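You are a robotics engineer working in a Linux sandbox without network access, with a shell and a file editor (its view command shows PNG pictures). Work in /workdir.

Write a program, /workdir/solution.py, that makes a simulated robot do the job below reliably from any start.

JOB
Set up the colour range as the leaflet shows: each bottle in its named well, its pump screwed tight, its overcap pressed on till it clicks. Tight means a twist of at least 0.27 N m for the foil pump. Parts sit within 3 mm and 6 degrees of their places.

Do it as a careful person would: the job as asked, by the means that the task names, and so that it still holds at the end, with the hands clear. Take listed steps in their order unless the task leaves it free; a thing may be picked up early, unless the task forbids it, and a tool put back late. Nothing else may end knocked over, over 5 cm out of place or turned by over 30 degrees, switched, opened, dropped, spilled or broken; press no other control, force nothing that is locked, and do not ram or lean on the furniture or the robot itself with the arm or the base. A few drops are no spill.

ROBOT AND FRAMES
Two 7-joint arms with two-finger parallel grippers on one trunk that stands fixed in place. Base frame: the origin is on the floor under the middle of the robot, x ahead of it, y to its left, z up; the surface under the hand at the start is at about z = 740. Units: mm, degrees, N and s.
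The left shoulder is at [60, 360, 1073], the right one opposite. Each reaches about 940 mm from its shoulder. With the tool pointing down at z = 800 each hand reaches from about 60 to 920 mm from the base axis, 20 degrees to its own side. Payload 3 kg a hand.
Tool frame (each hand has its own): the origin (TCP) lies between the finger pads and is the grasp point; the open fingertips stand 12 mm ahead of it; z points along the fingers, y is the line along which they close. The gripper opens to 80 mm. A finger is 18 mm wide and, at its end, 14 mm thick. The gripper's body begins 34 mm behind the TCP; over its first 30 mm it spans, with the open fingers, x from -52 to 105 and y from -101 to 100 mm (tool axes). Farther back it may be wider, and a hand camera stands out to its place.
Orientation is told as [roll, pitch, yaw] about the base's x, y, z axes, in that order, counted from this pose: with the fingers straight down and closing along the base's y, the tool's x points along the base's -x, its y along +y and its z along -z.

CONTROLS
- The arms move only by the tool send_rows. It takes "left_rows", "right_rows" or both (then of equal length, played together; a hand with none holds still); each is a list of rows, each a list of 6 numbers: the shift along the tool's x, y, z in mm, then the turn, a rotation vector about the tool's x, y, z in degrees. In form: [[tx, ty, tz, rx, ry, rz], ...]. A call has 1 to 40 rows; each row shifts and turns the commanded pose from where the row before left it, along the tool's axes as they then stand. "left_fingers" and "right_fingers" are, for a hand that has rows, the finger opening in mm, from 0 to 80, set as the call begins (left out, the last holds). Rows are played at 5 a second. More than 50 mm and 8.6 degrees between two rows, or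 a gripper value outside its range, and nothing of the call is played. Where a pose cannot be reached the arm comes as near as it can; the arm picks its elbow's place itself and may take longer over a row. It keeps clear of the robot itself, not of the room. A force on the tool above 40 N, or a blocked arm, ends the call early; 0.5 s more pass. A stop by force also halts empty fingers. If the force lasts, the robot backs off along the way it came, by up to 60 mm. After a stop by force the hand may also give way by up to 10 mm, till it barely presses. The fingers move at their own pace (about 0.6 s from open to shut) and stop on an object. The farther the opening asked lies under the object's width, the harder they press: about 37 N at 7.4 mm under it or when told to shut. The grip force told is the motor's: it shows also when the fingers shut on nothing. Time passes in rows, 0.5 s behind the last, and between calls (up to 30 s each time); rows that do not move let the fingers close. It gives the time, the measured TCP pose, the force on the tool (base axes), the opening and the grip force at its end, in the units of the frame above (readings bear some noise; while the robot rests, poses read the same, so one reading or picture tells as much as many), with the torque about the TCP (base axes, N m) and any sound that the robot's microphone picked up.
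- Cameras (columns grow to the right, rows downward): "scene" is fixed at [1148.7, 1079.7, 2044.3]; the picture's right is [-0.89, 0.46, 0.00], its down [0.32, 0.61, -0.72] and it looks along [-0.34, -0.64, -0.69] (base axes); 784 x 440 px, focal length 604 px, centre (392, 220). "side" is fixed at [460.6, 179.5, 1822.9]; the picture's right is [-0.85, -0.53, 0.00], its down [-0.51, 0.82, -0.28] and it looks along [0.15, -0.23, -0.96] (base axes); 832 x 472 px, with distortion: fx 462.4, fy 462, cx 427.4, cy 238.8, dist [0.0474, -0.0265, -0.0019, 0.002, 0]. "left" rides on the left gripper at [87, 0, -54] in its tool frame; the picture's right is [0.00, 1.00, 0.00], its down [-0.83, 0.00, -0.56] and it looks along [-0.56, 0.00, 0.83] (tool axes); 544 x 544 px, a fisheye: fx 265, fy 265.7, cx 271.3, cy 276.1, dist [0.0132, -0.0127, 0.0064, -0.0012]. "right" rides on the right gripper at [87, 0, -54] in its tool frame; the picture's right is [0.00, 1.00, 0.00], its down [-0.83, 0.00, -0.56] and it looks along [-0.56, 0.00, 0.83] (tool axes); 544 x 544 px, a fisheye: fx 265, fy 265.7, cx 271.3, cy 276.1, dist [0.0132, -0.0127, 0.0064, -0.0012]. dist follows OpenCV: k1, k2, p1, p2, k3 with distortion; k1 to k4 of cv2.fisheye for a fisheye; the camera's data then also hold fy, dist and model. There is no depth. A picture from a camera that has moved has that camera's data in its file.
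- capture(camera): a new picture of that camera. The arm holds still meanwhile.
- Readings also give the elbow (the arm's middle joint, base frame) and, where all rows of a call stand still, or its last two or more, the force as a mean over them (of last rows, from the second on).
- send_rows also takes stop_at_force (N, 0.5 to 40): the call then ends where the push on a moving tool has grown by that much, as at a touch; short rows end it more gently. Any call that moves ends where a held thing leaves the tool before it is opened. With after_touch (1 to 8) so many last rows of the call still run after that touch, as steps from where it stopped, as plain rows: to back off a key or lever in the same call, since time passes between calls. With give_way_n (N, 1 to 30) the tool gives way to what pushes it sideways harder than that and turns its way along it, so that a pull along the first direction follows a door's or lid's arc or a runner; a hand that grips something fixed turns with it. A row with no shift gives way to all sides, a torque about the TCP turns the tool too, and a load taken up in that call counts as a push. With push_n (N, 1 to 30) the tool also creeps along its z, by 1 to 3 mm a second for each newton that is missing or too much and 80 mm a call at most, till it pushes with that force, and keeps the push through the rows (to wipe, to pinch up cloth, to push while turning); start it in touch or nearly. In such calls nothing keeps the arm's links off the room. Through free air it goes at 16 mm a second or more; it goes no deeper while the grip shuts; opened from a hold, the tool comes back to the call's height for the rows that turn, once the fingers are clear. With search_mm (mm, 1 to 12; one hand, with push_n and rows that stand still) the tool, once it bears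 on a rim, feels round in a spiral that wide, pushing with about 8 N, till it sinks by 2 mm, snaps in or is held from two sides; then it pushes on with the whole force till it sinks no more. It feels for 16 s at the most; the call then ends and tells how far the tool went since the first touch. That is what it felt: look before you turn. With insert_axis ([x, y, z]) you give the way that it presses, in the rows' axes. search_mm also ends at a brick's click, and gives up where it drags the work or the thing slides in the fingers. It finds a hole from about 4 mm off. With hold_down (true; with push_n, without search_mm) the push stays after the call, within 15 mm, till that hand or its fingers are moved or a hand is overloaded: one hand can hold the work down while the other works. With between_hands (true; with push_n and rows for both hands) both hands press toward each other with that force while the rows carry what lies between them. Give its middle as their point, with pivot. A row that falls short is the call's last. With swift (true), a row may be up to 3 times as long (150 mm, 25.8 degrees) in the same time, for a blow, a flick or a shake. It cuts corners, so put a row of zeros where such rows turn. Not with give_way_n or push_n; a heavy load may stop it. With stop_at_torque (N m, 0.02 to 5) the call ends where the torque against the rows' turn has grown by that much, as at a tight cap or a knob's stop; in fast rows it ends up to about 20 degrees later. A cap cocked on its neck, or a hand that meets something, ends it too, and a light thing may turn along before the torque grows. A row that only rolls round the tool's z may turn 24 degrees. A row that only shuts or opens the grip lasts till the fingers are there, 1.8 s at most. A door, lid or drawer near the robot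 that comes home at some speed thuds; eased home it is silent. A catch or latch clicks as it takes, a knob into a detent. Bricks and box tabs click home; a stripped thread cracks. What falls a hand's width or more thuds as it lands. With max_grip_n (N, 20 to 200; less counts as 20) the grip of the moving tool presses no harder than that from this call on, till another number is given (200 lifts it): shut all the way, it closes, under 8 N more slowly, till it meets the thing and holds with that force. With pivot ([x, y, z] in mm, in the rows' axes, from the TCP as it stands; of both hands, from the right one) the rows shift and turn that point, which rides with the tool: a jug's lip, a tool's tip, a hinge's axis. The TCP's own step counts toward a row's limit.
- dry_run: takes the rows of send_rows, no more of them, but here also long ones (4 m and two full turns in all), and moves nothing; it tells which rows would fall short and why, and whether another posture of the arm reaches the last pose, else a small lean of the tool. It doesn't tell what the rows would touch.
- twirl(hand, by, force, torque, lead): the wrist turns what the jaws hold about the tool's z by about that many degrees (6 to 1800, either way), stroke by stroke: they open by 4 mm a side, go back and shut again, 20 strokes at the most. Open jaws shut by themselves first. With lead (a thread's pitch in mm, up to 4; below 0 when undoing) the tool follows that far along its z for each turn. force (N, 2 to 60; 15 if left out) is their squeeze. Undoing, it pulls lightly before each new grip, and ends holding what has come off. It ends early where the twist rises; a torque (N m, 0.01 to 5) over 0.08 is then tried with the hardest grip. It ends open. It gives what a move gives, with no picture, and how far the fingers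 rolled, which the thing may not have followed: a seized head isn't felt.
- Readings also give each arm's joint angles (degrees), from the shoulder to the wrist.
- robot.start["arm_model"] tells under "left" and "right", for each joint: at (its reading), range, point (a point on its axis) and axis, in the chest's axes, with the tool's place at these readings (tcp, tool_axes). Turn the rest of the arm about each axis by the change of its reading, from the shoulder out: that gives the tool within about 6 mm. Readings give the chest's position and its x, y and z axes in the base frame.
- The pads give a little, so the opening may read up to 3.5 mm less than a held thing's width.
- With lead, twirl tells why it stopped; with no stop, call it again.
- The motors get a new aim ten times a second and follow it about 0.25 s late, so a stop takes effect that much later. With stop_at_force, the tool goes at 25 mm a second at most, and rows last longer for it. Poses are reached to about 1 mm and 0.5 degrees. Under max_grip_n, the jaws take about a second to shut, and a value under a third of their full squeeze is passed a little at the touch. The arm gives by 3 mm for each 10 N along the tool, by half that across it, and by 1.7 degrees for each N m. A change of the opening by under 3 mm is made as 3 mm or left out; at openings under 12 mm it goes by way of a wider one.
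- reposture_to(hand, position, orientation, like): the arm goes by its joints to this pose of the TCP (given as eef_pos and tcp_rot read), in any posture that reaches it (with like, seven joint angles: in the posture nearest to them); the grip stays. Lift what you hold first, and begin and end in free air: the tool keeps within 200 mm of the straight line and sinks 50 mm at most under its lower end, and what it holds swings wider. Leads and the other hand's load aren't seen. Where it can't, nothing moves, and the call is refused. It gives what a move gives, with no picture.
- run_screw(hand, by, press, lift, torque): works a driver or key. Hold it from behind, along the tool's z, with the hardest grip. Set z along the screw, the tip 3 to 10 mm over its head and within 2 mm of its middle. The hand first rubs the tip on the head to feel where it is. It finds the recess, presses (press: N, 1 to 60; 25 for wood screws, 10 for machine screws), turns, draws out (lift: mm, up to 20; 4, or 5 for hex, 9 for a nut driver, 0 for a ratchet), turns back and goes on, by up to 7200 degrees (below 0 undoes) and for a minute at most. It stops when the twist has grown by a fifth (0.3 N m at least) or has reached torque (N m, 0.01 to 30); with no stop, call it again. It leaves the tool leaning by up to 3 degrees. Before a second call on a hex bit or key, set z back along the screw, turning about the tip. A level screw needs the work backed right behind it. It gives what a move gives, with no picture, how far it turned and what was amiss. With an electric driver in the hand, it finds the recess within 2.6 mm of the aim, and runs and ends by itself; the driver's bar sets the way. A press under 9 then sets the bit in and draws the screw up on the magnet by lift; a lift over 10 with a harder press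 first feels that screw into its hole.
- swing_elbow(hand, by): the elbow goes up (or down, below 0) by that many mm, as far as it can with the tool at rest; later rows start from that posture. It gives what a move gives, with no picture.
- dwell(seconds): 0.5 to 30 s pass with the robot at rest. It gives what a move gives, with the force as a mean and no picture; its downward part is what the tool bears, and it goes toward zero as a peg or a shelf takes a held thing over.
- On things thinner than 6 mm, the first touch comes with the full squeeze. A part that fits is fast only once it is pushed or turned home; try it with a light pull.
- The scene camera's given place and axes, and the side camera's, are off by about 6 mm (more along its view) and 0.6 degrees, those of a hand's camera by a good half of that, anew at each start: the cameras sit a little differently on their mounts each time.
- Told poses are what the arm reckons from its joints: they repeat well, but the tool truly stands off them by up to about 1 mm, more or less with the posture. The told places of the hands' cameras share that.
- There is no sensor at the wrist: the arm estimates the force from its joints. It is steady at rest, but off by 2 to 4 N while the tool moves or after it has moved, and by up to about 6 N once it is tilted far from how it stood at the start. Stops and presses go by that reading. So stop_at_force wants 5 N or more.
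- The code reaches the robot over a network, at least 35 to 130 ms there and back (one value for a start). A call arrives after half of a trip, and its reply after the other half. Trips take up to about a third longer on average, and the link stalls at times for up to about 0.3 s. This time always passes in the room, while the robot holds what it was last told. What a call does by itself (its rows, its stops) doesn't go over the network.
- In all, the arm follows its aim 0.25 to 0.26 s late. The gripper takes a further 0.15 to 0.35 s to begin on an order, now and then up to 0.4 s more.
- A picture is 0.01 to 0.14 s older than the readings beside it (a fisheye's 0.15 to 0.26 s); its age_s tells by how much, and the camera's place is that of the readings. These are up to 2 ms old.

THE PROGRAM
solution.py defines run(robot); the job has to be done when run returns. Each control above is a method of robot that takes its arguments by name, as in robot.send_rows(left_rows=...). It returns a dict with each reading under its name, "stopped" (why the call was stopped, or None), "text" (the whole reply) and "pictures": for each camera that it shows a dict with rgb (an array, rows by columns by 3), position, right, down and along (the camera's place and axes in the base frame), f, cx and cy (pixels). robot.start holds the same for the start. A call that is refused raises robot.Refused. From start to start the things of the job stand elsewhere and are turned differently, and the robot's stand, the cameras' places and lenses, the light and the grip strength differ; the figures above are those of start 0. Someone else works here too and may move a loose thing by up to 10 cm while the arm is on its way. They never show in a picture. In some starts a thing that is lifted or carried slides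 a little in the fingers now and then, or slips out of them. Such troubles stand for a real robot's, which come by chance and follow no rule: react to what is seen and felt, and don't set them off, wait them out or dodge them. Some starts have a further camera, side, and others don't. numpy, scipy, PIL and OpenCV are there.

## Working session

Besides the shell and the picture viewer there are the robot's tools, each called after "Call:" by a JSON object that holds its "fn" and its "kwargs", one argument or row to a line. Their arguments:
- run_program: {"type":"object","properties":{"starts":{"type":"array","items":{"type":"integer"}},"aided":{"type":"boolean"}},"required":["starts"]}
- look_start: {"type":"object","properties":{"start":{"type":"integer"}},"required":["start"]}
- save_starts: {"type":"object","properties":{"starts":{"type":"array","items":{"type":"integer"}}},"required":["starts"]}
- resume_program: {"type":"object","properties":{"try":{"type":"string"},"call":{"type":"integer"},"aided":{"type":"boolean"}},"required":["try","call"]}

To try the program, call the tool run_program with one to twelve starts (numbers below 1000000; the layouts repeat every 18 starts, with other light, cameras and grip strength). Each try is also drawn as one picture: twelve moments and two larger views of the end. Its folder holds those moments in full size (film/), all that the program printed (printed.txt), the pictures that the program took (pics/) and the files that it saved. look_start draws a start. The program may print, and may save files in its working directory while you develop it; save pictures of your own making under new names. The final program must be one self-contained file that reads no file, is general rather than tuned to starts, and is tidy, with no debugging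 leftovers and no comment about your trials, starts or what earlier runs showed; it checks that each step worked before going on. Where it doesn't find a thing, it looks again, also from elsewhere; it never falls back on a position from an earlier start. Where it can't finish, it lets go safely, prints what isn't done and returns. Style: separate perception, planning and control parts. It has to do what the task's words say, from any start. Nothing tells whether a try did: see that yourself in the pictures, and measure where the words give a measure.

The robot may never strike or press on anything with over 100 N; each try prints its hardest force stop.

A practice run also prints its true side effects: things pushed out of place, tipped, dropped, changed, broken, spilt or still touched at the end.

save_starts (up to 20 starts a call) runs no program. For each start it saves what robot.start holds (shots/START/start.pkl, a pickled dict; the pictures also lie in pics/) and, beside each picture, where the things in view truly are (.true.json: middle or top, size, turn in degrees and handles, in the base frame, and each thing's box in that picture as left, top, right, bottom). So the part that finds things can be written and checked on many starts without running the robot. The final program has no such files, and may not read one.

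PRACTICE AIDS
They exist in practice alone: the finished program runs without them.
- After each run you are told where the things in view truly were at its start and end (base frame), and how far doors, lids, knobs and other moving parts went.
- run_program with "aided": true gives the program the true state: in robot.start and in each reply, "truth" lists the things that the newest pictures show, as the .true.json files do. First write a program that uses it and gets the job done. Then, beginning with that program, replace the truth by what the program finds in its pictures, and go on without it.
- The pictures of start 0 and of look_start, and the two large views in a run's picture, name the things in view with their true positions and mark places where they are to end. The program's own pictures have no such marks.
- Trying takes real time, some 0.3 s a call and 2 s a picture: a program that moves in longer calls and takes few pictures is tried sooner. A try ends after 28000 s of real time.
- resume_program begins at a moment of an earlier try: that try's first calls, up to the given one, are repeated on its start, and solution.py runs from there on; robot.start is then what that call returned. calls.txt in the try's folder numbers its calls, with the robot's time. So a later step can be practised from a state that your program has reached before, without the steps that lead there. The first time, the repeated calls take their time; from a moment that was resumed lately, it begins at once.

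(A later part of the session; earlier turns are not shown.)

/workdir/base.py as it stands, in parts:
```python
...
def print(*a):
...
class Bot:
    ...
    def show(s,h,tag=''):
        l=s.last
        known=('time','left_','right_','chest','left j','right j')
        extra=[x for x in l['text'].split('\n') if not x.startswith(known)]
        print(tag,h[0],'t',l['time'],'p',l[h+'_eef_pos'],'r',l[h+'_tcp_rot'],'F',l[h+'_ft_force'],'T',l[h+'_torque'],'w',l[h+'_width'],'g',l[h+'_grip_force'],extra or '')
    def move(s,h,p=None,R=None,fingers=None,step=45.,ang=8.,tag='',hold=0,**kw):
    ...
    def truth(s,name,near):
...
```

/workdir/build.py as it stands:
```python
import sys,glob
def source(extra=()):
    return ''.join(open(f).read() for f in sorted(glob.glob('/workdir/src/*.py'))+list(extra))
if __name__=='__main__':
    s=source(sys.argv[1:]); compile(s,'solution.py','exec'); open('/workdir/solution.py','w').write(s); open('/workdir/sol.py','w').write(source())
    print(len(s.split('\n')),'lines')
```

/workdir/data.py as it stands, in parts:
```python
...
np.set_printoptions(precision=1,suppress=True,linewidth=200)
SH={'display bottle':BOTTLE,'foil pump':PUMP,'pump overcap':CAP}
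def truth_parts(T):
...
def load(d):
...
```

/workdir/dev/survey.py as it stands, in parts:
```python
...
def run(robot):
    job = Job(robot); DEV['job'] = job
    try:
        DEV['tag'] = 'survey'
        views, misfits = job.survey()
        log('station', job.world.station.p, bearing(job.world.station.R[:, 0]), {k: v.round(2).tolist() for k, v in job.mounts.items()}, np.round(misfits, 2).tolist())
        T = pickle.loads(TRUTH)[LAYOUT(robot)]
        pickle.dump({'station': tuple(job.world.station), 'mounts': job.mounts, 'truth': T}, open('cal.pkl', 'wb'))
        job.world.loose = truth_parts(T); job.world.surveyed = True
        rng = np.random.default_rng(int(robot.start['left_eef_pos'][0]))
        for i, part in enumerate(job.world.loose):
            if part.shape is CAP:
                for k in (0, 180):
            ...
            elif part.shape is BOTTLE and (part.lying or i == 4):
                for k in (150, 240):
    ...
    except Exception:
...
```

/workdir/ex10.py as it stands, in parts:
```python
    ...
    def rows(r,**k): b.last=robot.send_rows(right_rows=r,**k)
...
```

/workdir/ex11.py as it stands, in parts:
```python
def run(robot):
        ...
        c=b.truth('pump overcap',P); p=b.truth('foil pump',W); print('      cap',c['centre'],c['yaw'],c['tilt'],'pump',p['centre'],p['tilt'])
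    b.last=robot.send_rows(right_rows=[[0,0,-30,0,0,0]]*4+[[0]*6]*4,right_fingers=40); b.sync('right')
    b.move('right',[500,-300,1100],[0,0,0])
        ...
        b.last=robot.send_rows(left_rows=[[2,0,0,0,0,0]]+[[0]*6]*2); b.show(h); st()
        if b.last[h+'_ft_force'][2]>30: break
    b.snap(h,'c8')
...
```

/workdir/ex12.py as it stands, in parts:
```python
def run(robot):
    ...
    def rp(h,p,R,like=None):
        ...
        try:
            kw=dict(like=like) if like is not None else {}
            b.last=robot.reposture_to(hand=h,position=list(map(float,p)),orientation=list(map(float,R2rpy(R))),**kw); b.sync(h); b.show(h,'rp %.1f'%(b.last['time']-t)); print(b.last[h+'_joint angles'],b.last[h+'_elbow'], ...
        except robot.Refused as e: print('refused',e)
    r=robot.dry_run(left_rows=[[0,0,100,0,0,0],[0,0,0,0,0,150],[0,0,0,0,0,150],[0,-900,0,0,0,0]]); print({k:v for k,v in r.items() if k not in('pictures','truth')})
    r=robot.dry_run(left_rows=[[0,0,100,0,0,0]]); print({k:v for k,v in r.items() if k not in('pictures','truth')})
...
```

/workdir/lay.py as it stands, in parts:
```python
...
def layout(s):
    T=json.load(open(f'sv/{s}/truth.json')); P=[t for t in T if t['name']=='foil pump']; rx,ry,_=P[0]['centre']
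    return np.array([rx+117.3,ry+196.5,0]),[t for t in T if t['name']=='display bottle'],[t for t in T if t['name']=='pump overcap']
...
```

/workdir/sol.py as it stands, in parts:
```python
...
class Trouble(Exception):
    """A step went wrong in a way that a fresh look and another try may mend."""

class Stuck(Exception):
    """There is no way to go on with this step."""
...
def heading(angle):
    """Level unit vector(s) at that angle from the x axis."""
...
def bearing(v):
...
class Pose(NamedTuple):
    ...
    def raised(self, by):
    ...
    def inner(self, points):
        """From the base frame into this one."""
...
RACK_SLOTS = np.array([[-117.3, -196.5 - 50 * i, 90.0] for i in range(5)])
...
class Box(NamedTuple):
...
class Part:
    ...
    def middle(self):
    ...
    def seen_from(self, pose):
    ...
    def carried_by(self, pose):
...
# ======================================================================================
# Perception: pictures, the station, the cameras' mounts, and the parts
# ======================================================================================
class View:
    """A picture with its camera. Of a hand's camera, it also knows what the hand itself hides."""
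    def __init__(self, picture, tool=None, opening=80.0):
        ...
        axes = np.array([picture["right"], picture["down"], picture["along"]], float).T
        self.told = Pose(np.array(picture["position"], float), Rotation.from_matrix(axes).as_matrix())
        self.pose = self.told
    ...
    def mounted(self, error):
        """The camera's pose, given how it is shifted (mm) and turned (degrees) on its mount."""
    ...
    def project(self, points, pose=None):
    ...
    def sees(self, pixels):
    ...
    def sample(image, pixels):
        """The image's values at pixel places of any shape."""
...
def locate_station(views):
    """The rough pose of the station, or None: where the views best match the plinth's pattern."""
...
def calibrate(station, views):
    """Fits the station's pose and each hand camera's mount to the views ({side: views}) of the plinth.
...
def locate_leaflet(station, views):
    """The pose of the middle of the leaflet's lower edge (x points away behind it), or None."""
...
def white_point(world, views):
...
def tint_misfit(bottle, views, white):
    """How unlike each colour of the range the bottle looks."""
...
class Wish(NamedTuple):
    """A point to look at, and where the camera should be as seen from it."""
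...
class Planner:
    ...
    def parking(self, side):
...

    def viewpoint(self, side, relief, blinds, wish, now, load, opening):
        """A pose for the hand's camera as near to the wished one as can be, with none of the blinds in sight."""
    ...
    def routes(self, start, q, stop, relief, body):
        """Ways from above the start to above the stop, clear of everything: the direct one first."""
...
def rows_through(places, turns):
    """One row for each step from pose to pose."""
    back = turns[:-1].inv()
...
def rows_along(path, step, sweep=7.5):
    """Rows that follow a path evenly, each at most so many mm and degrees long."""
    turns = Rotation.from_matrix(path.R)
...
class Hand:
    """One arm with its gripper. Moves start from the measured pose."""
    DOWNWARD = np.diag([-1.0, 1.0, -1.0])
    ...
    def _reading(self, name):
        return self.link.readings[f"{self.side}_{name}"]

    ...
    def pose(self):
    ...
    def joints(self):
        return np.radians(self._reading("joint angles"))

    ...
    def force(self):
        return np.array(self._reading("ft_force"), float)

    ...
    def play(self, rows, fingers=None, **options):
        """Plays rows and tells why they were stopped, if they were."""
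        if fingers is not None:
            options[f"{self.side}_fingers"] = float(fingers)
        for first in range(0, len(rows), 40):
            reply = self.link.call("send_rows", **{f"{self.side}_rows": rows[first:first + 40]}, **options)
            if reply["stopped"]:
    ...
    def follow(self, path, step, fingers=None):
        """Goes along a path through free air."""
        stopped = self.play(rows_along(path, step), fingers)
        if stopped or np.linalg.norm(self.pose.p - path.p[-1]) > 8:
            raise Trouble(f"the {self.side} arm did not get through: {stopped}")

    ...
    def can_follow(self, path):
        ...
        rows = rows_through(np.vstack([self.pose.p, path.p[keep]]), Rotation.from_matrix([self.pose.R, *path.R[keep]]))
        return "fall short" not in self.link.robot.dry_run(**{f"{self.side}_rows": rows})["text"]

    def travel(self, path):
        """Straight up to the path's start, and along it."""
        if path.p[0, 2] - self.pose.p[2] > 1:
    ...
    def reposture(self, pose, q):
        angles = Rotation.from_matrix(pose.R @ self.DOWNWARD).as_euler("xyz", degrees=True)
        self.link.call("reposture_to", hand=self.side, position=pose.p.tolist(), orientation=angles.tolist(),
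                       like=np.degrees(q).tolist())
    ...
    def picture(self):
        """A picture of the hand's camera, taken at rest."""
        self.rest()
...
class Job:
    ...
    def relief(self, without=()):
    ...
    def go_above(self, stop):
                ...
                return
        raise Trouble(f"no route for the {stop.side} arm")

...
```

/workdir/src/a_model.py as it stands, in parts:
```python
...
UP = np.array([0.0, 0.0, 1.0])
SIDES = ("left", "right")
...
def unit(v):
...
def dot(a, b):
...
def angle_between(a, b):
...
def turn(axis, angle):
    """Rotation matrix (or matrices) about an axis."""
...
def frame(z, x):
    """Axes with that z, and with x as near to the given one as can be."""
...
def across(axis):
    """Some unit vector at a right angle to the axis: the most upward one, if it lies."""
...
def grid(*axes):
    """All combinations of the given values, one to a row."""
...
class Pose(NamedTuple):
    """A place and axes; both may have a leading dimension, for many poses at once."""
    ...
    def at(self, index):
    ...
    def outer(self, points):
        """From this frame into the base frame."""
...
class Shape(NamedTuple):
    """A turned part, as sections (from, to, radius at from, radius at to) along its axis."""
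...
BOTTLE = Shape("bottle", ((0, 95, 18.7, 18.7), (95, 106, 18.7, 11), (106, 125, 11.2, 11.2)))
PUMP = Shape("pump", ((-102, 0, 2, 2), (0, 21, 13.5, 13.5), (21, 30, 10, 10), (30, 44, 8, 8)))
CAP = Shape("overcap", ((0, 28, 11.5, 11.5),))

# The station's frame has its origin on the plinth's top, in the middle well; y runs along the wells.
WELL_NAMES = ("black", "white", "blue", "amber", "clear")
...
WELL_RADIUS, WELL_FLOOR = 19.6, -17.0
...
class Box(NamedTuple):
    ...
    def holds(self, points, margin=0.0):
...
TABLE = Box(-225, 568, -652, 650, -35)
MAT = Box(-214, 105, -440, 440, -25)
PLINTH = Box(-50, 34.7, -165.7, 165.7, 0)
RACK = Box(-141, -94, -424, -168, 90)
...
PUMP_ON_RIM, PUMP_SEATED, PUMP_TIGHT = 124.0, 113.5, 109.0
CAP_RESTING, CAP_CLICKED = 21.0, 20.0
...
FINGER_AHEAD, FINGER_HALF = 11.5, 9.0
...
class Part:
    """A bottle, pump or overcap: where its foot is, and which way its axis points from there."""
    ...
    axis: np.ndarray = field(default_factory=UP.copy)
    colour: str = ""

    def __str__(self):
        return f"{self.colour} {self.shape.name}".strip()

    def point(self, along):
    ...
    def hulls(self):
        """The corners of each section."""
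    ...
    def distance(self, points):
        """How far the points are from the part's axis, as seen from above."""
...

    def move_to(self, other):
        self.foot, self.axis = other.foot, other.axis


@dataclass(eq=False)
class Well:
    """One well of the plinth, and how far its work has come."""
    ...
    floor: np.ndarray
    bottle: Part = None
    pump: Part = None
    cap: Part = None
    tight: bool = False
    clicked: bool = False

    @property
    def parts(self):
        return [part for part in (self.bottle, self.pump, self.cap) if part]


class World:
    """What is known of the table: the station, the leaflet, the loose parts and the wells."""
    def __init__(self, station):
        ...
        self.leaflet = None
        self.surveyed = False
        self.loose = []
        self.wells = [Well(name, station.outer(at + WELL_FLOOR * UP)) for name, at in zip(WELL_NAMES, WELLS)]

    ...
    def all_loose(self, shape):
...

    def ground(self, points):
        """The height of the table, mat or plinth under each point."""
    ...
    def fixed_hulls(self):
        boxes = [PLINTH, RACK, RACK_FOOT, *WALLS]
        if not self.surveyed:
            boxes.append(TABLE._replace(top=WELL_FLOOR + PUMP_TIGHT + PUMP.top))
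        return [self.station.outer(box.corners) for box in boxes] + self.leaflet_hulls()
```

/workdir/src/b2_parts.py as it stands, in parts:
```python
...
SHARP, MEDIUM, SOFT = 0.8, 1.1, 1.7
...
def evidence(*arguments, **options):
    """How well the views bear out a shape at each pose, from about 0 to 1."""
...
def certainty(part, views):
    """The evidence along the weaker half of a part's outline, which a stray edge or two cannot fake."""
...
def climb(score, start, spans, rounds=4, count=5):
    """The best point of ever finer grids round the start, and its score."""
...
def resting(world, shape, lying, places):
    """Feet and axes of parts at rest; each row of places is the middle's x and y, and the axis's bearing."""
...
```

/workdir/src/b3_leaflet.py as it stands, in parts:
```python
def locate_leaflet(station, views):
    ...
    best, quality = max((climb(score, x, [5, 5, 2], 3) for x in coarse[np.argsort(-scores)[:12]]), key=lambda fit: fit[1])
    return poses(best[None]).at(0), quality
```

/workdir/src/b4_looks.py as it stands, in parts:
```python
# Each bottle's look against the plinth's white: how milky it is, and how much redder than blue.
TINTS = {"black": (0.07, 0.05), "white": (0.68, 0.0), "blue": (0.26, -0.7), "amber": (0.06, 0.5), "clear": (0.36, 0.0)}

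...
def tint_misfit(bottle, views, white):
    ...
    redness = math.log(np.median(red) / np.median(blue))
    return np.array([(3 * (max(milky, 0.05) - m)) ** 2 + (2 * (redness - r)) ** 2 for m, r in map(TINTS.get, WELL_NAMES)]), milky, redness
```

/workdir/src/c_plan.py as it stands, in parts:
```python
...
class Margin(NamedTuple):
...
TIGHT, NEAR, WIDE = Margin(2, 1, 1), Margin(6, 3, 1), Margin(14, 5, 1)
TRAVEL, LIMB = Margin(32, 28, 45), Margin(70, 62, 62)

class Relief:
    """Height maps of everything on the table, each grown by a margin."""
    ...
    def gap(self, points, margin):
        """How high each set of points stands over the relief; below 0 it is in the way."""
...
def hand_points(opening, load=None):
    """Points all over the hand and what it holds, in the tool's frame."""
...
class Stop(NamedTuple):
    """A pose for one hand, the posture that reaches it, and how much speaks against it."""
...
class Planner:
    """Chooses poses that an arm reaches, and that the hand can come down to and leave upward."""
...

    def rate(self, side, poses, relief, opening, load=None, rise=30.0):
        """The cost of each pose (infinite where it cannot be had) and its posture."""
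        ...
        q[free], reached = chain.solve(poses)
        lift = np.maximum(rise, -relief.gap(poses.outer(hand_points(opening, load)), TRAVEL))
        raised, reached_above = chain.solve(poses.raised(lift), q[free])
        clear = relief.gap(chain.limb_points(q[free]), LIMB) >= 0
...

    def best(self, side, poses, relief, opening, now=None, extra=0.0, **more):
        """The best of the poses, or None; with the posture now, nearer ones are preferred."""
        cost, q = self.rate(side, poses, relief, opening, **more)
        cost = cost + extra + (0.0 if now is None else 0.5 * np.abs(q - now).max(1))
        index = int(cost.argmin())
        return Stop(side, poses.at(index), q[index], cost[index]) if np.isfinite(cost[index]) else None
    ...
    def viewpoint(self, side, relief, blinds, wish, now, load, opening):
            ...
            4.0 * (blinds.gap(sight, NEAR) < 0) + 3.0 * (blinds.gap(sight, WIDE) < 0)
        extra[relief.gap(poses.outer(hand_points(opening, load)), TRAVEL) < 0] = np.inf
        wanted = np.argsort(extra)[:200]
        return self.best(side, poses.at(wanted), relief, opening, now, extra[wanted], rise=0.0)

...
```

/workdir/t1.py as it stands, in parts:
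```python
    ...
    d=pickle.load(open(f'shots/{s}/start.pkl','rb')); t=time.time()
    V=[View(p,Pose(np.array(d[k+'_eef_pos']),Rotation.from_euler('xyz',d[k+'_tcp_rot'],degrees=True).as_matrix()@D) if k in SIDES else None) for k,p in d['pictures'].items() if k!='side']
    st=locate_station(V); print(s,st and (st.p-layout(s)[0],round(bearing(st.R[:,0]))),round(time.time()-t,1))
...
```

```bash
cd /workdir && python - <<'EOF'
import re
def sub(f,a,b,n=1):
    s=open(f).read(); assert s.count(a)>=1,(f,a); open(f,'w').write(s.replace(a,b) if n==0 else s.replace(a,b,n))
m='src/a_model.py'
sub(m,'''    colour: str = ""

''','''    colour: str = ""
    tints: np.ndarray = None    # of a bottle: how unlike each colour it looks
    oriented: bool = False      # of an overcap: whether its foot is known to be the open end

''')
sub(m,'''    def move_to(self, other):
        self.foot, self.axis = other.foot, other.axis
''','''    def move_to(self, other):
        self.foot, self.axis = other.foot, other.axis

    def turn_round(self):
        self.foot, self.axis = self.point(self.shape.top), -self.axis
''')
sub(m,'''    bottle: Part = None
    pump: Part = None
    cap: Part = None
    tight: bool = False
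    clicked: bool = False

    @property
    def parts(self):
        return [part for part in (self.bottle, self.pump, self.cap) if part]
''','''    parts: list = field(default_factory=list)
    tight: bool = False
    clicked: bool = False

    def has(self, shape):
        return any(part.shape is shape for part in self.parts)

    def seat(self, shape):
        """Where the next part, of that shape, comes to rest."""
        if shape is BOTTLE:
            return Part(BOTTLE, self.floor)
        return Part(shape, self.parts[-1].point(PUMP_SEATED if shape is PUMP else CAP_RESTING))

    def finished(self):
        """The three parts as they are to end."""
        heights = (0, PUMP_TIGHT, PUMP_TIGHT + CAP_CLICKED)
        return [Part(shape, self.floor + height * UP) for shape, height in zip(SHAPES, heights)]
''')
sub(m,'''CAP = Shape("overcap", ((0, 28, 11.5, 11.5),))
''','''CAP = Shape("overcap", ((0, 28, 11.5, 11.5),))
SHAPES = (BOTTLE, PUMP, CAP)
''')
sub(m,'''        self.surveyed = False
''','')
sub(m,'''    def ground(self, points):''','''    def missing(self, shape):
        return len(self.wells) - sum(part.shape is shape for part in self.parts + self.carried)

    def ground(self, points):''')
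sub(m,'''        self.loose = []
''','''        self.loose, self.carried = [], []
''')
sub(m,'''        if not self.surveyed:
            boxes.append(TABLE._replace(top=WELL_FLOOR + PUMP_TIGHT + PUMP.top))
''','''        if self.missing(BOTTLE):
            boxes.append(TABLE._replace(top=MAT.top + BOTTLE.top))
''')
p='src/c_plan.py'
sub(p,'''TRAVEL, LIMB = Margin(32, 28, 45), Margin(70, 62, 62)''','''ROOMY, LIMB = Margin(32, 28, 45), Margin(70, 62, 62)
TRAVEL = Margin(32, 25, 165)    # high enough to pass over a bottle wherever it may have been put''')
sub(p,'''    def rate(self, side, poses, relief, opening, load=None, rise=30.0):''','''    def rate(self, side, poses, relief, opening, rise=0.0):''')
sub(p,'''        lift = np.maximum(rise, -relief.gap(poses.outer(hand_points(opening, load)), TRAVEL))
''','''        lift = np.maximum(np.broadcast_to(rise, cost.shape)[free], -relief.gap(points, TRAVEL))
''')
sub(p,'''    def best(self, side, poses, relief, opening, now=None, extra=0.0, **more):
        """The best of the poses, or None; with the posture now, nearer ones are preferred."""
        cost, q = self.rate(side, poses, relief, opening, **more)
        cost = cost + extra + (0.0 if now is None else 0.5 * np.abs(q - now).max(1))
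''','''    def best(self, side, poses, relief, opening, now, extra=0.0, rise=0.0):
        """The best of the poses, or None; those near the posture that the arm has now are preferred."""
        cost, q = self.rate(side, poses, relief, opening, rise)
        cost = cost + extra + 0.5 * np.abs(q - now).max(1)
''')
sub(p,'''        extra[relief.gap(poses.outer(hand_points(opening, load)), TRAVEL) < 0] = np.inf''','''        extra[relief.gap(poses.outer(hand_points(opening, load)), ROOMY) < 0] = np.inf''')
sub(p,'''extra[wanted], rise=0.0)''','''extra[wanted])''')
l='src/b3_leaflet.py'
sub(l,'''    return poses(best[None]).at(0), quality''','''    return poses(best[None]).at(0) if quality > 0.35 else None''')
k='src/b4_looks.py'
sub(k,''', milky, redness
''','''
''')
sub(k,'"white": (0.68, 0.0)','"white": (0.62, 0.0)')
EOF
cat >> src/b4_looks.py <<'EOF'


def name_bottles(world):
    """Shares out the colours that are not yet in the wells among the loose bottles."""
    bottles = world.all_loose(BOTTLE)
    free = [i for i, well in enumerate(world.wells) if not well.has(BOTTLE)]
    if bottles:
        for row, column in zip(*linear_sum_assignment([bottle.tints[free] for bottle in bottles])):
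            bottles[row].colour = WELL_NAMES[free[column]]


def openness(cap, view):
    """How much darker than the wall an overcap's far end looks: an open end shows one wall less."""
    ray = cap.middle - view.pose.p
    onward = cap.axis * np.sign(dot(ray, cap.axis))
    sideways = unit(np.cross(onward, ray))
    below = np.cross(sideways, onward)
    below *= np.sign(dot(below, ray))
    spread = np.linspace(-7.5, 7.5, 11)[:, None, None]
    chord, depth = cap.middle + 13.5 * onward + spread * sideways, np.sqrt(10.3 ** 2 - spread ** 2) * below
    grey = view.rgb.astype(np.float32).mean(2)
    mouth = view.sample(grey, view.project(chord + depth * np.linspace(-0.3, 0.55, 4)[:, None]))
    wall = view.sample(grey, view.project(chord + depth - onward * np.linspace(2.5, 6, 4)[:, None]))
    ground = view.sample(grey, view.project(cap.point(np.linspace(2, 26, 7))[:, None] + np.outer([-15, 15], sideways)))
    return np.clip(np.median((wall - mouth).mean(1)) / max(np.median(wall) - np.median(ground), 15), -0.15, 0.4)


def foot_is_open(cap, views):
    """Above 0 if a lying overcap's foot looks more open than its top; 0 unless both ends were seen."""
    votes = {-1: [], 1: []}
    for view in views:
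        ray = cap.middle - view.pose.p
        slant = dot(unit(ray), cap.axis)
        if 0.2 < abs(slant) < 0.62 and np.linalg.norm(ray) < 330 and view.sees(view.project(cap.hulls()[0])).all():
            votes[int(np.sign(slant))].append(openness(cap, view))
    return np.median(votes[-1]) - np.median(votes[1]) if all(votes.values()) else 0.0
EOF
cat >> src/b2_parts.py <<'EOF'


def refit(part, views, reach=5.0):
    """The part, shifted at its own height (and swung, if it lies) to where the views show it; and its certainty."""
    def poses(x):
        axes = turn(UP, x[:, 2]) @ part.axis
        return part.middle + x * [1, 1, 0] - axes * part.shape.top / 2, axes

    swing = (16 if part.shape is CAP else 5) * part.lying
    x, _ = climb(lambda x: evidence(part.shape, *poses(x), views, 4.0, SOFT), [0, 0, 0], [reach, reach, swing], 2, 9)
    x, _ = climb(lambda x: evidence(part.shape, *poses(x), views, 3.0, MEDIUM, 0.3), x, [1.2, 1.2, swing / 5], 3)
    (foot,), (axis,) = poses(x[None])
    fitted = replace(part, foot=foot, axis=axis)
    return fitted, certainty(fitted, views)
EOF
cat > src/c2_grips.py <<'EOF'


class Fit(NamedTuple):
    """How the fingers take a shape."""
    lowest: float       # how near to its foot they may come
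    width: float
    opening: float
    squeeze: float


FITS = {BOTTLE: Fit(106.5, 22.4, 42.0, 200.0), PUMP: Fit(4.5, 27.0, 41.0, 200.0), CAP: Fit(4.5, 23.0, 37.0, 20.0)}
SPINS = np.arange(0.0, 360.0, 15.0)


class Grip(NamedTuple):
    """A way to hold a part: where it then is in the tool's frame, how wide it is there, and what speaks against it."""
    held: Part
    width: float
    cost: float


def side_grip(shape, tilt):
    """A grip across the axis. Untilted, the hand comes from the part's top; tilted, the fingers spare the ground."""
    sine, cosine = math.sin(math.radians(tilt)), math.cos(math.radians(tilt))
    along = FITS[shape].lowest + FINGER_AHEAD * abs(cosine) + FINGER_HALF * abs(sine)
    ahead = max(0.0, FINGER_AHEAD * abs(sine) + FINGER_HALF * abs(cosine) + 2.5 - shape.radius) * (abs(tilt) >= 45)
    axis = np.array([sine, 0.0, -cosine])
    foot = ahead * np.array([np.sign(tilt) * cosine, 0.0, abs(sine)]) - (along if cosine > -0.01 else shape.top - along) * axis
    return Grip(Part(shape, foot, axis), FITS[shape].width, abs(tilt) / 60)


def grips_for(shape):
    tilts = (15, 30, 45, 52, 60, 68, 75, 90) + (105, 120, 135) * (shape is CAP)
    grips = [side_grip(shape, 0)] + [side_grip(shape, sign * tilt) for tilt in tilts for sign in (1, -1)]
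    if shape is CAP:
        grips += [Grip(Part(CAP, np.array([0.0, -sign * CAP.top / 2, 6.5]), np.array([0.0, sign, 0.0])), CAP.top, 4.0)
                  for sign in (1, -1)]
    return grips


def holding(helds, part):
    """The tool's poses in which each of the held parts coincides with the part: a full turn round its axis."""
    axes, feet = np.array([held.axis for held in helds]), np.array([held.foot for held in helds])
    R = frame(part.axis, across(part.axis)) @ turn(UP, SPINS) @ np.swapaxes(frame(axes, across(axes)), 1, 2)[:, None]
    return Pose((part.foot - (R @ feet[:, None, :, None])[..., 0]).reshape(-1, 3), R.reshape(-1, 3, 3))


def aligned(pose, held, part):
    """The pose nearest to the given one in which the held part coincides with the part."""
    axis = pose.R @ held.axis
    R = turn(np.cross(axis, part.axis), angle_between(axis, part.axis)) @ pose.R
    return Pose(part.foot - R @ held.foot, R)


class Transfer(NamedTuple):
    """One hand takes a part in a grip and brings it to a goal."""
    part: Part
    goal: Part
    grip: Grip
    pick: Stop
    cost: float


def cheapest(choices):
    return min(filter(None, choices), key=lambda choice: choice.cost, default=None)


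class Handling:
    """Plans how parts get from where they are to where they belong, if need be by way of a free spot on the mat."""
    SPOTS = grid(np.arange(-175, 70, 30), np.arange(-110, 380, 30), [0])

    def __init__(self, planner, world):
        self.planner, self.world = planner, world

    def _rate(self, side, helds, part, relief):
        """Poses, costs and postures, by grip and by spin, for having the part where it is."""
        poses = holding(helds, part)
        level = np.flatnonzero(np.abs(poses.R[:, 2, 1]) < 0.05)
        cost, q = np.full(len(poses.p), np.inf), np.zeros((len(poses.p), 7))
        rise = -relief.gap(np.vstack(part.hulls()), TRAVEL)
        cost[level], q[level] = self.planner.rate(side, poses.at(level), relief, FITS[part.shape].opening, rise)
        return poses, cost.reshape(len(helds), -1), q.reshape(len(helds), -1, 7)

    def _grip_costs(self, side, part, relief):
        grips = grips_for(part.shape)
        return self._rate(side, [grip.held for grip in grips], part, relief)[1].min(1)

    def pick_cost(self, part, relief):
        own = [grip.cost for grip in grips_for(part.shape)]
        return min((self._grip_costs(side, part, relief) + own).min() for side in SIDES)

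    def transfer(self, part, goals, at_part, at_goal, penalties=itertools.repeat(0.0)):
        """The cheapest way for one hand to bring the part to one of the goals, or None."""
        choices = []
        for side in SIDES:
            grips = grips_for(part.shape)
            grips = list(itertools.compress(grips, np.isfinite(self._grip_costs(side, part, at_part))))
            if not grips:
                continue
            helds, own = [grip.held for grip in grips], np.array([grip.cost for grip in grips])
            poses, picks, q_pick = self._rate(side, helds, part, at_part)
            for goal, penalty in zip(goals, penalties):
                _, puts, q_put = self._rate(side, helds, goal, at_goal)
                cost = (picks + own[:, None])[:, :, None] + puts[:, None] + \
                    0.5 * np.abs(q_pick[:, :, None] - q_put[:, None]).max(-1)
                i, j, k = np.unravel_index(cost.argmin(), cost.shape)
                if np.isfinite(cost[i, j, k]):
                    pick = Stop(side, poses.at(i * len(SPINS) + j), q_pick[i, j], picks[i, j])
                    choices.append(Transfer(part, goal, grips[i], pick, cost[i, j, k] + penalty))
        return cheapest(choices)

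    def put(self, side, held, goal, relief, now):
        """The best stop at which a hand has what it holds at the goal, or None."""
        poses, cost, q = self._rate(side, [held], goal, relief)
        cost = cost[0] + 0.5 * np.abs(q[0] - now).max(1)
        index = int(cost.argmin())
        return Stop(side, poses.at(index), q[0, index], cost[index]) if np.isfinite(cost[index]) else None

    def rests(self, part, shun=()):
        """Ways for the part to rest at free spots of the mat, well apart from the station and from each other."""
        local = self.SPOTS[~PLINTH.holds(self.SPOTS, 55) & ~RACK.holds(self.SPOTS, 100)]
        spots = self.world.station.outer(local)
        room = np.full(len(spots), 130.0)
        for other in self.world.parts + [well.finished()[0] for well in self.world.wells]:
            if other is not part:
                room = np.minimum(room, other.distance(spots) + 45 * (other.lying or other.shape is CAP))
        for other in (part, *shun):
            room = np.minimum(room, 0.6 * other.distance(spots) + 30)
        chosen = []
        for spot in spots[np.argsort(-room + 0.05 * np.abs(local[:, 1]), kind="stable")]:
            if len(chosen) < 6 and all(np.linalg.norm(spot - other) > 75 for other in chosen):
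                chosen.append(spot)
        chosen = [spot for spot in chosen if all(other.distance(spot) > other.shape.radius + 28
                                                 for other in self.world.parts if other is not part)]
        ways = [(False, 0)] * (part.shape is not PUMP) + [(True, angle) for angle in range(0, 360, 45)] * (part.shape is not BOTTLE)
        return [Part(part.shape, *(rows[0] for rows in resting(self.world, part.shape, lying, np.array([[*spot[:2], angle]]))))
                for spot in chosen for lying, angle in ways]

    def detour(self, part, goal, now, later, at_goal, shun=()):
        """The first leg of a way to the goal by a free spot, with the cost of both legs; or None."""
        own = np.array([grip.cost for grip in grips_for(part.shape)])
        ends = {side: self._grip_costs(side, goal, at_goal) + own for side in SIDES}
        rests = self.rests(part, shun)
        onward = [min(40.0, *((self._grip_costs(side, rest, later) + ends[side]).min() for side in SIDES)) + 2.0 * rest.lying
                  for rest in rests]
        return self.transfer(part, rests, now, now, onward)
EOF
mv src/c_plan.py src/c1_plan.py
python build.py && cat > t13.py <<'EOF'
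from data import *
from lay import layout
import json,sys
start=pickle.load(open('shots/0/start.pkl','rb'))
def world_of(s):
    O,B,C=layout(s); w=World(Pose(np.array([O[0],O[1],775.]),np.eye(3)))
    T=json.load(open(f'sv/{s}/truth.json')); w.loose=truth_parts(T)
    w.leaflet=Pose(w.station.outer([150.,LY.get(s,0),-29.5]),turn(UP,0.))
    return w
LY={}
def show(t):
    if t is None: return 'none'
    g=t.grip.held; return f"{t.pick.side[0]} phi {np.degrees(np.arctan2(g.axis[0],-g.axis[2])) if abs(g.axis[1])<.5 else 999:.0f} cost {t.cost:.1f} pick {t.pick.cost:.1f}"
if __name__=='__main__':
  pl=Planner(start)
  for s in map(int,sys.argv[1:]):
    w=world_of(s); H=Handling(pl,w); t0=time.time()
    final=[p for well in w.wells for p in well.finished()]; R=Relief(w,final)
    print('layout',s,w.station.p[:2],'cap pick costs in final',[round(float(H.pick_cost(c,R)),1) for c in w.all_loose(CAP)])
    out=[]
    for b in w.all_loose(BOTTLE):
        well=w.wells[WELL_NAMES.index(b.colour)]; r=Relief(w,[p for p in w.parts if p is not b]); out.append(show(H.transfer(b,[well.seat(BOTTLE)],r,r)))
    print('  B',out); out=[]
    for i,well in enumerate(w.wells):
        p=w.all_loose(PUMP)[i]; r=Relief(w,[q for q in final+w.all_loose(PUMP) if q is not p and q.shape is not CAP and not(q.shape is PUMP and np.linalg.norm((q.foot-well.floor)[:2])<5)])
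        out.append(show(H.transfer(p,[well.finished()[1]],r,r)))
    print('  P',out); out=[]
    for i,well in enumerate(w.wells):
        r2=Relief(w,[q for q in final if q.shape is BOTTLE or np.linalg.norm((q.foot-well.floor)[:2])>5])
        out.append([round(float(t.cost),1) if t else None for t in (H.transfer(c,[well.finished()[2]],Relief(w,final+[q for q in w.all_loose(CAP) if q is not c]),r2) for c in w.all_loose(CAP))])
    print('  C',out,round(time.time()-t0))
EOF
python t13.py 0 1 3
```

```text
1320 lines
layout 0 [754.3 -29.5] cap pick costs in final [0.8, 11.5, 0.8, 1.2, inf]
  B ['l phi 0 cost 0.1 pick 0.0', 'l phi 15 cost 0.4 pick 0.0', 'r phi -15 cost 0.4 pick 0.0', 'r phi -15 cost 0.4 pick 0.0', 'l phi 45 cost 1.1 pick 0.0']
  P ['l phi -15 cost 3.7 pick 1.7', 'r phi 15 cost 3.7 pick 1.5', 'r phi -15 cost 3.6 pick 1.5', 'r phi 0 cost 3.4 pick 1.5', 'r phi 0 cost 3.3 pick 1.5']
  C [[1.7, None, 2.1, 2.9, None], [6.6, None, 6.8, 10.8, None], [4.9, None, 5.1, 10.5, None], [3.2, None, 3.4, 8.4, None], [1.9, None, 2.0, 2.3, None]] 7
layout 1 [ 754.3 -129.5] cap pick costs in final [0.8, 1.1, 0.9, 2.0, 3.3]
  B ['l phi -15 cost 0.5 pick 0.0', 'l phi -15 cost 0.4 pick 0.0', 'r phi -30 cost 0.7 pick 0.0', 'r phi 30 cost 0.8 pick 0.0', 'none']
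  P ['r phi 15 cost 3.7 pick 1.5', 'r phi 0 cost 3.4 pick 1.5', 'r phi 0 cost 3.4 pick 1.5', 'r phi 0 cost 3.3 pick 1.5', 'r phi 0 cost 3.2 pick 1.5']
  C [[2.5, 1.9, 2.1, 3.0, 7.2], [6.2, 16.1, 4.8, 6.0, 13.7], [4.8, 15.3, 3.5, 4.6, 11.8], [4.7, 8.6, 3.6, 5.0, None], [1.5, 21.3, 2.0, 22.9, None]] 7
layout 3 [ 604.3 -129.5] cap pick costs in final [4.1, 1.5, 2.2, 1.1, 0.9]
  B ['l phi 0 cost 0.3 pick 0.0', 'r phi 0 cost 0.2 pick 0.0', 'r phi 0 cost 0.2 pick 0.0', 'r phi 0 cost 0.2 pick 0.0', 'l phi 30 cost 1.0 pick 0.0']
  P ['l phi -15 cost 3.6 pick 1.5', 'r phi -15 cost 3.7 pick 1.6', 'r phi -15 cost 3.6 pick 1.5', 'r phi -15 cost 3.5 pick 1.5', 'r phi 0 cost 3.4 pick 1.7']
  C [[None, 10.0, 3.0, 2.1, None], [None, 15.4, 14.4, 12.4, None], [None, 14.1, 8.8, 11.2, None], [None, 13.0, 6.7, 7.1, None], [None, 9.6, 5.3, 2.5, None]] 7
```

```bash
cd /workdir && cat > src/d_control.py <<'EOF'


# ======================================================================================
# Control: moving one hand, and feeling with it
# ======================================================================================

class Link:
    """The robot, its latest readings, and the snaps that it has heard."""

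    def __init__(self, robot):
        self.robot = robot
        self.readings = robot.start
        self.snaps = 0

    def call(self, control, **arguments):
        try:
            self.readings = getattr(self.robot, control)(**arguments)
        except self.robot.Refused as refusal:
            raise Trouble(f"{control} was refused: {refusal}") from refusal
        sounds = [line for line in self.readings["text"].splitlines() if line.startswith("heard")]
        self.snaps += any("snap" in line or "click" in line for line in sounds)
        return self.readings


def rows_through(places, turns):
    """One row for each step from pose to pose."""
    back = turns[:-1].inv()
    return np.c_[back.apply(np.diff(places, axis=0)), (back * turns[1:]).as_rotvec(degrees=True)].tolist()


def rows_along(path, step, sweep=7.5):
    """Rows that follow a path evenly, each at most so many mm and degrees long."""
    turns = Rotation.from_matrix(path.R)
    lengths = np.maximum(np.linalg.norm(np.diff(path.p, axis=0), axis=1) / step,
                         np.degrees((turns[:-1].inv() * turns[1:]).magnitude()) / sweep)
    marks = np.r_[0, np.cumsum(lengths + 1e-6)]
    even = np.linspace(0, marks[-1], math.ceil(marks[-1]) + 1)
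    places = np.stack([np.interp(even, marks, column) for column in path.p.T], 1)
    return rows_through(places, Slerp(marks, turns)(even))


def line(start, end):
    return Pose(np.array([start.p, end.p]), np.array([start.R, end.R]))


class Hand:
    """One arm with its gripper. Moves start from the measured pose."""
    DOWNWARD = np.diag([-1.0, 1.0, -1.0])
    STILL = [0.0] * 6
    FAST, BRISK, CAREFUL, GENTLE = 32.0, 22.0, 12.0, 3.5    # mm a row
    TOUCH = 7.0
    STIFFNESS = 1.7     # N for each mm that the arm is told to go into something

    def __init__(self, link, side):
        self.link, self.side = link, side
        self.load = None            # what it holds, in the tool's frame
        self.lean = np.zeros(3)     # how far beyond its place the tool is told to be while it presses

    def _reading(self, name):
        return self.link.readings[f"{self.side}_{name}"]

    @property
    def pose(self):
        R = Rotation.from_euler("xyz", self._reading("tcp_rot"), degrees=True).as_matrix() @ self.DOWNWARD
        return Pose(np.array(self._reading("eef_pos"), float), R)

    @property
    def joints(self):
        return np.radians(self._reading("joint angles"))

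    @property
    def width(self):
        return self._reading("width")

    @property
    def push(self):
        """How hard the tool pushes downward."""
        return self._reading("ft_force")[2]

    @property
    def squeezing(self):
        return self._reading("grip_force") > 6 and self.width > 8

    def play(self, rows, fingers=None, **options):
        """Plays rows and tells why they were stopped, if they were."""
        if fingers is not None:
            options[f"{self.side}_fingers"] = float(fingers)
        for first in range(0, len(rows), 40):
            stopped = self.link.call("send_rows", **{f"{self.side}_rows": rows[first:first + 40]}, **options)["stopped"]
            self.check_hold()
            if stopped:
                return stopped
        return None

    def check_hold(self):
        if self.load is not None and not self.squeezing:
            raise Trouble(f"the {self.load} slipped out of the {self.side} hand")

    def rest(self, seconds=0.5):
        self.link.call("dwell", seconds=seconds)
        self.check_hold()

    def picture(self):
        """A picture of the hand's camera, taken at rest."""
        self.rest()
        return self.link.robot.capture(camera=self.side)["pictures"][self.side]

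    def follow(self, path, step, fingers=None):
        """Goes along a path through free air."""
        stopped = self.play(rows_along(path, step), fingers)
        if stopped or np.linalg.norm(self.pose.p - path.p[-1]) > 8:
            raise Trouble(f"the {self.side} arm did not get through: {stopped}")

    def move(self, pose, step=CAREFUL, fingers=None):
        self.follow(line(self.pose, pose), step, fingers)

    def settle_at(self, pose):
        """Goes to a pose close by, and makes up for what it misses it by."""
        for _ in range(3):
            if np.linalg.norm(self.pose.p - pose.p) < 0.4 and np.abs(self.pose.R - pose.R).max() < 0.006:
                break
            self.play(rows_along(line(self.pose, pose), self.CAREFUL, 3.0) + [self.STILL] * 2)

    def can_follow(self, path, last):
        keep = np.unique(np.linspace(0, len(path.p) - 1, 30).round().astype(int))
        rows = rows_through(np.vstack([self.pose.p, path.p[keep], last.p]),
                            Rotation.from_matrix([self.pose.R, *path.R[keep], last.R]))
        return "fall short" not in self.link.robot.dry_run(**{f"{self.side}_rows": rows})["text"]

    def travel(self, path, fingers=None):
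        """Straight up to the path's start, and along it."""
        if path.p[0, 2] - self.pose.p[2] > 1:
            self.move(path.at(0), self.BRISK)
        onward = Pose(np.vstack([self.pose.p, path.p[1:]]), np.vstack([self.pose.R[None], path.R[1:]]))
        self.follow(onward, self.FAST, fingers)

    def reposture(self, pose, q):
        angles = Rotation.from_matrix(pose.R @ self.DOWNWARD).as_euler("xyz", degrees=True)
        self.link.call("reposture_to", hand=self.side, position=pose.p.tolist(), orientation=angles.tolist(),
                       like=np.degrees(q).tolist())
        self.check_hold()

    def shift(self, by, step=GENTLE, wait=1, **options):
        """Shifts the tool's aim by a vector of the base frame."""
        return self.play(rows_along(line(self.pose, self.pose.shifted(by)), step) + [self.STILL] * wait, **options)

    def sink(self, height, step=GENTLE):
        """Goes straight down to that height, or till it touches; tells how far above the height it stays."""
        for _ in range(5):
            before = self.pose.p[2]
            if not self.shift((height - before) * UP, step, stop_at_force=self.TOUCH):
                short = self.pose.p[2] - height
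                if short > 1:
                    self.shift(short * UP)
                return short
            if before - self.pose.p[2] < 1:
                break
        return self.pose.p[2] - height

    def shut(self, squeeze=200.0):
        self.play([self.STILL] * 5, fingers=0, max_grip_n=squeeze)

    def open(self, opening):
        self.load = None
        self.play([self.STILL] * 4, fingers=opening)

    def leaning(self, act):
        """Does something while pressing, and keeps count of how far the aim then lies beyond the tool."""
        aim = self.pose.p + self.lean
        stopped, shifted = act()
        self.lean = np.zeros(3) if stopped else aim + shifted - self.pose.p
        return stopped

    def bear_down(self, spot, push, lowest):
        """Presses downward till the force reads that much, and keeps the tool over the spot meanwhile."""
        for _ in range(9):
            lack, aside = push - self.push, (spot - self.pose.p) * [1, 1, 0]
            if abs(lack) < 1.5 and np.linalg.norm(aside) < 1.2:
                return
            if self.pose.p[2] < lowest or np.linalg.norm(self.lean) > 32:
                raise Trouble(f"the {self.side} hand finds nothing firm to press on")
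            by = 0.8 * aside - np.clip(lack / self.STIFFNESS, -4, 6) * UP
            self.leaning(lambda: (self.shift(by, wait=2), by))

    def roll(self, angle, step, **options):
        """Rolls the tool clockwise round its own axis."""
        count = math.ceil(angle / step)
        return self.leaning(lambda: (self.play([[0, 0, 0, 0, 0, angle / count]] * count, **options), 0))

    def ease(self):
        """Stops pressing."""
        lean, self.lean = self.lean, np.zeros(3)
        if np.linalg.norm(lean) > 0.5:
            self.shift(-lean, 6.0)
EOF
cat > src/e1_crew.py <<'EOF'


# ======================================================================================
# The job: getting about, looking, handling, and the order of the work
# ======================================================================================

class Arms:
    """Both arms: one works while the other keeps out of its way."""

    def __init__(self, robot):
        self.link = Link(robot)
        self.hands = {side: Hand(self.link, side) for side in SIDES}
        self.planner = Planner(robot.start)
        self.world = None
        self.active = None

    def relief(self, without=()):
        return Relief(self.world, [part for part in self.world.parts if part not in without])

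    def use(self, side):
        if self.active != side:
            self.park(SIDES[1 - SIDES.index(side)])
            self.active = side
        return self.hands[side]

    def park(self, side):
        stop = self.planner.parking(side)
        if np.linalg.norm(self.hands[side].pose.p - stop.pose.p) > 10 and not self._travel(stop):
            self.rise(self.hands[side], 90)
            self.hands[side].reposture(stop.pose, stop.q)

    def rise(self, hand, more=0.0):
        """Straight up, clear of everything."""
        lack = more - self.relief().gap(hand.pose.outer(hand_points(hand.width, hand.load)), TRAVEL)
        if lack > 1:
            hand.shift(lack * UP, Hand.BRISK)

    def _travel(self, stop, opening=None):
        hand = self.hands[stop.side]
        body = hand_points(max(hand.width, opening or 0), hand.load)
        for path in self.planner.routes(hand.pose, hand.joints, stop, self.relief(), body):
            if hand.can_follow(path, stop.pose):
                hand.travel(path, opening)
                return True
        return False

    def go_above(self, stop, opening=None):
        """Brings a hand over a stop, at a height that is clear of everything; if need be, by way of its parking place."""
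        hand = self.use(stop.side)
        if not self._travel(stop, opening):
            self.park(stop.side)
            hand.reposture(*self.planner.parking(stop.side)[1:3])
            if not self._travel(stop, opening):
                raise Trouble(f"no route for the {stop.side} arm")
        return hand
EOF
cat > src/e2_eyes.py <<'EOF'


class Eyes:
    """Takes views with the hands' cameras, and keeps the world up to date with them."""
    # Viewpoints: a target in the station's frame, then the camera's azimuth, elevation and distance from it.
    PLINTH_VIEWS = (((0, 0, 0), 180, 62, 330), ((0, 30, 0), 110, 55, 290), ((0, 10, 0), 180, 85, 250),
                    ((0, 20, 0), 240, 58, 280), ((0, 40, 0), 160, 40, 350))
    NEAR_VIEWS = (((200, 60, 60), 170, 40, 400), ((-110, 160, -15), 180, 70, 290))
    FAR_VIEWS = (((-110, 400, -15), 180, 70, 290), ((-40, 340, -15), 100, 52, 340), ((30, 500, -15), 180, 70, 290),
                 ((130, 380, -15), 180, 68, 300), ((70, 180, -15), 180, 72, 290), ((-50, 290, -15), 250, 55, 320))
    RACK_VIEWS = (((-117, 300, 100), 180, 55, 220), ((-110, 60, -15), 180, 75, 290))
    USUAL_AREA, WHOLE_AREA = Box(-225, 330, -200, 640, 0), Box(-225, 400, -640, 640, 0)
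    # The certainty from which on a part counts as found, standing and lying.
    SURE = {BOTTLE: (0.14, 0.21), PUMP: (np.inf, 0.15), CAP: (0.2, 0.15)}
    STILL_THERE = 0.10

    def __init__(self, arms):
        self.arms = arms
        self.mounts = {side: np.zeros(6) for side in SIDES}
        self.white = None
        self.recent = []

    @property
    def world(self):
        return self.arms.world

    def view(self, hand):
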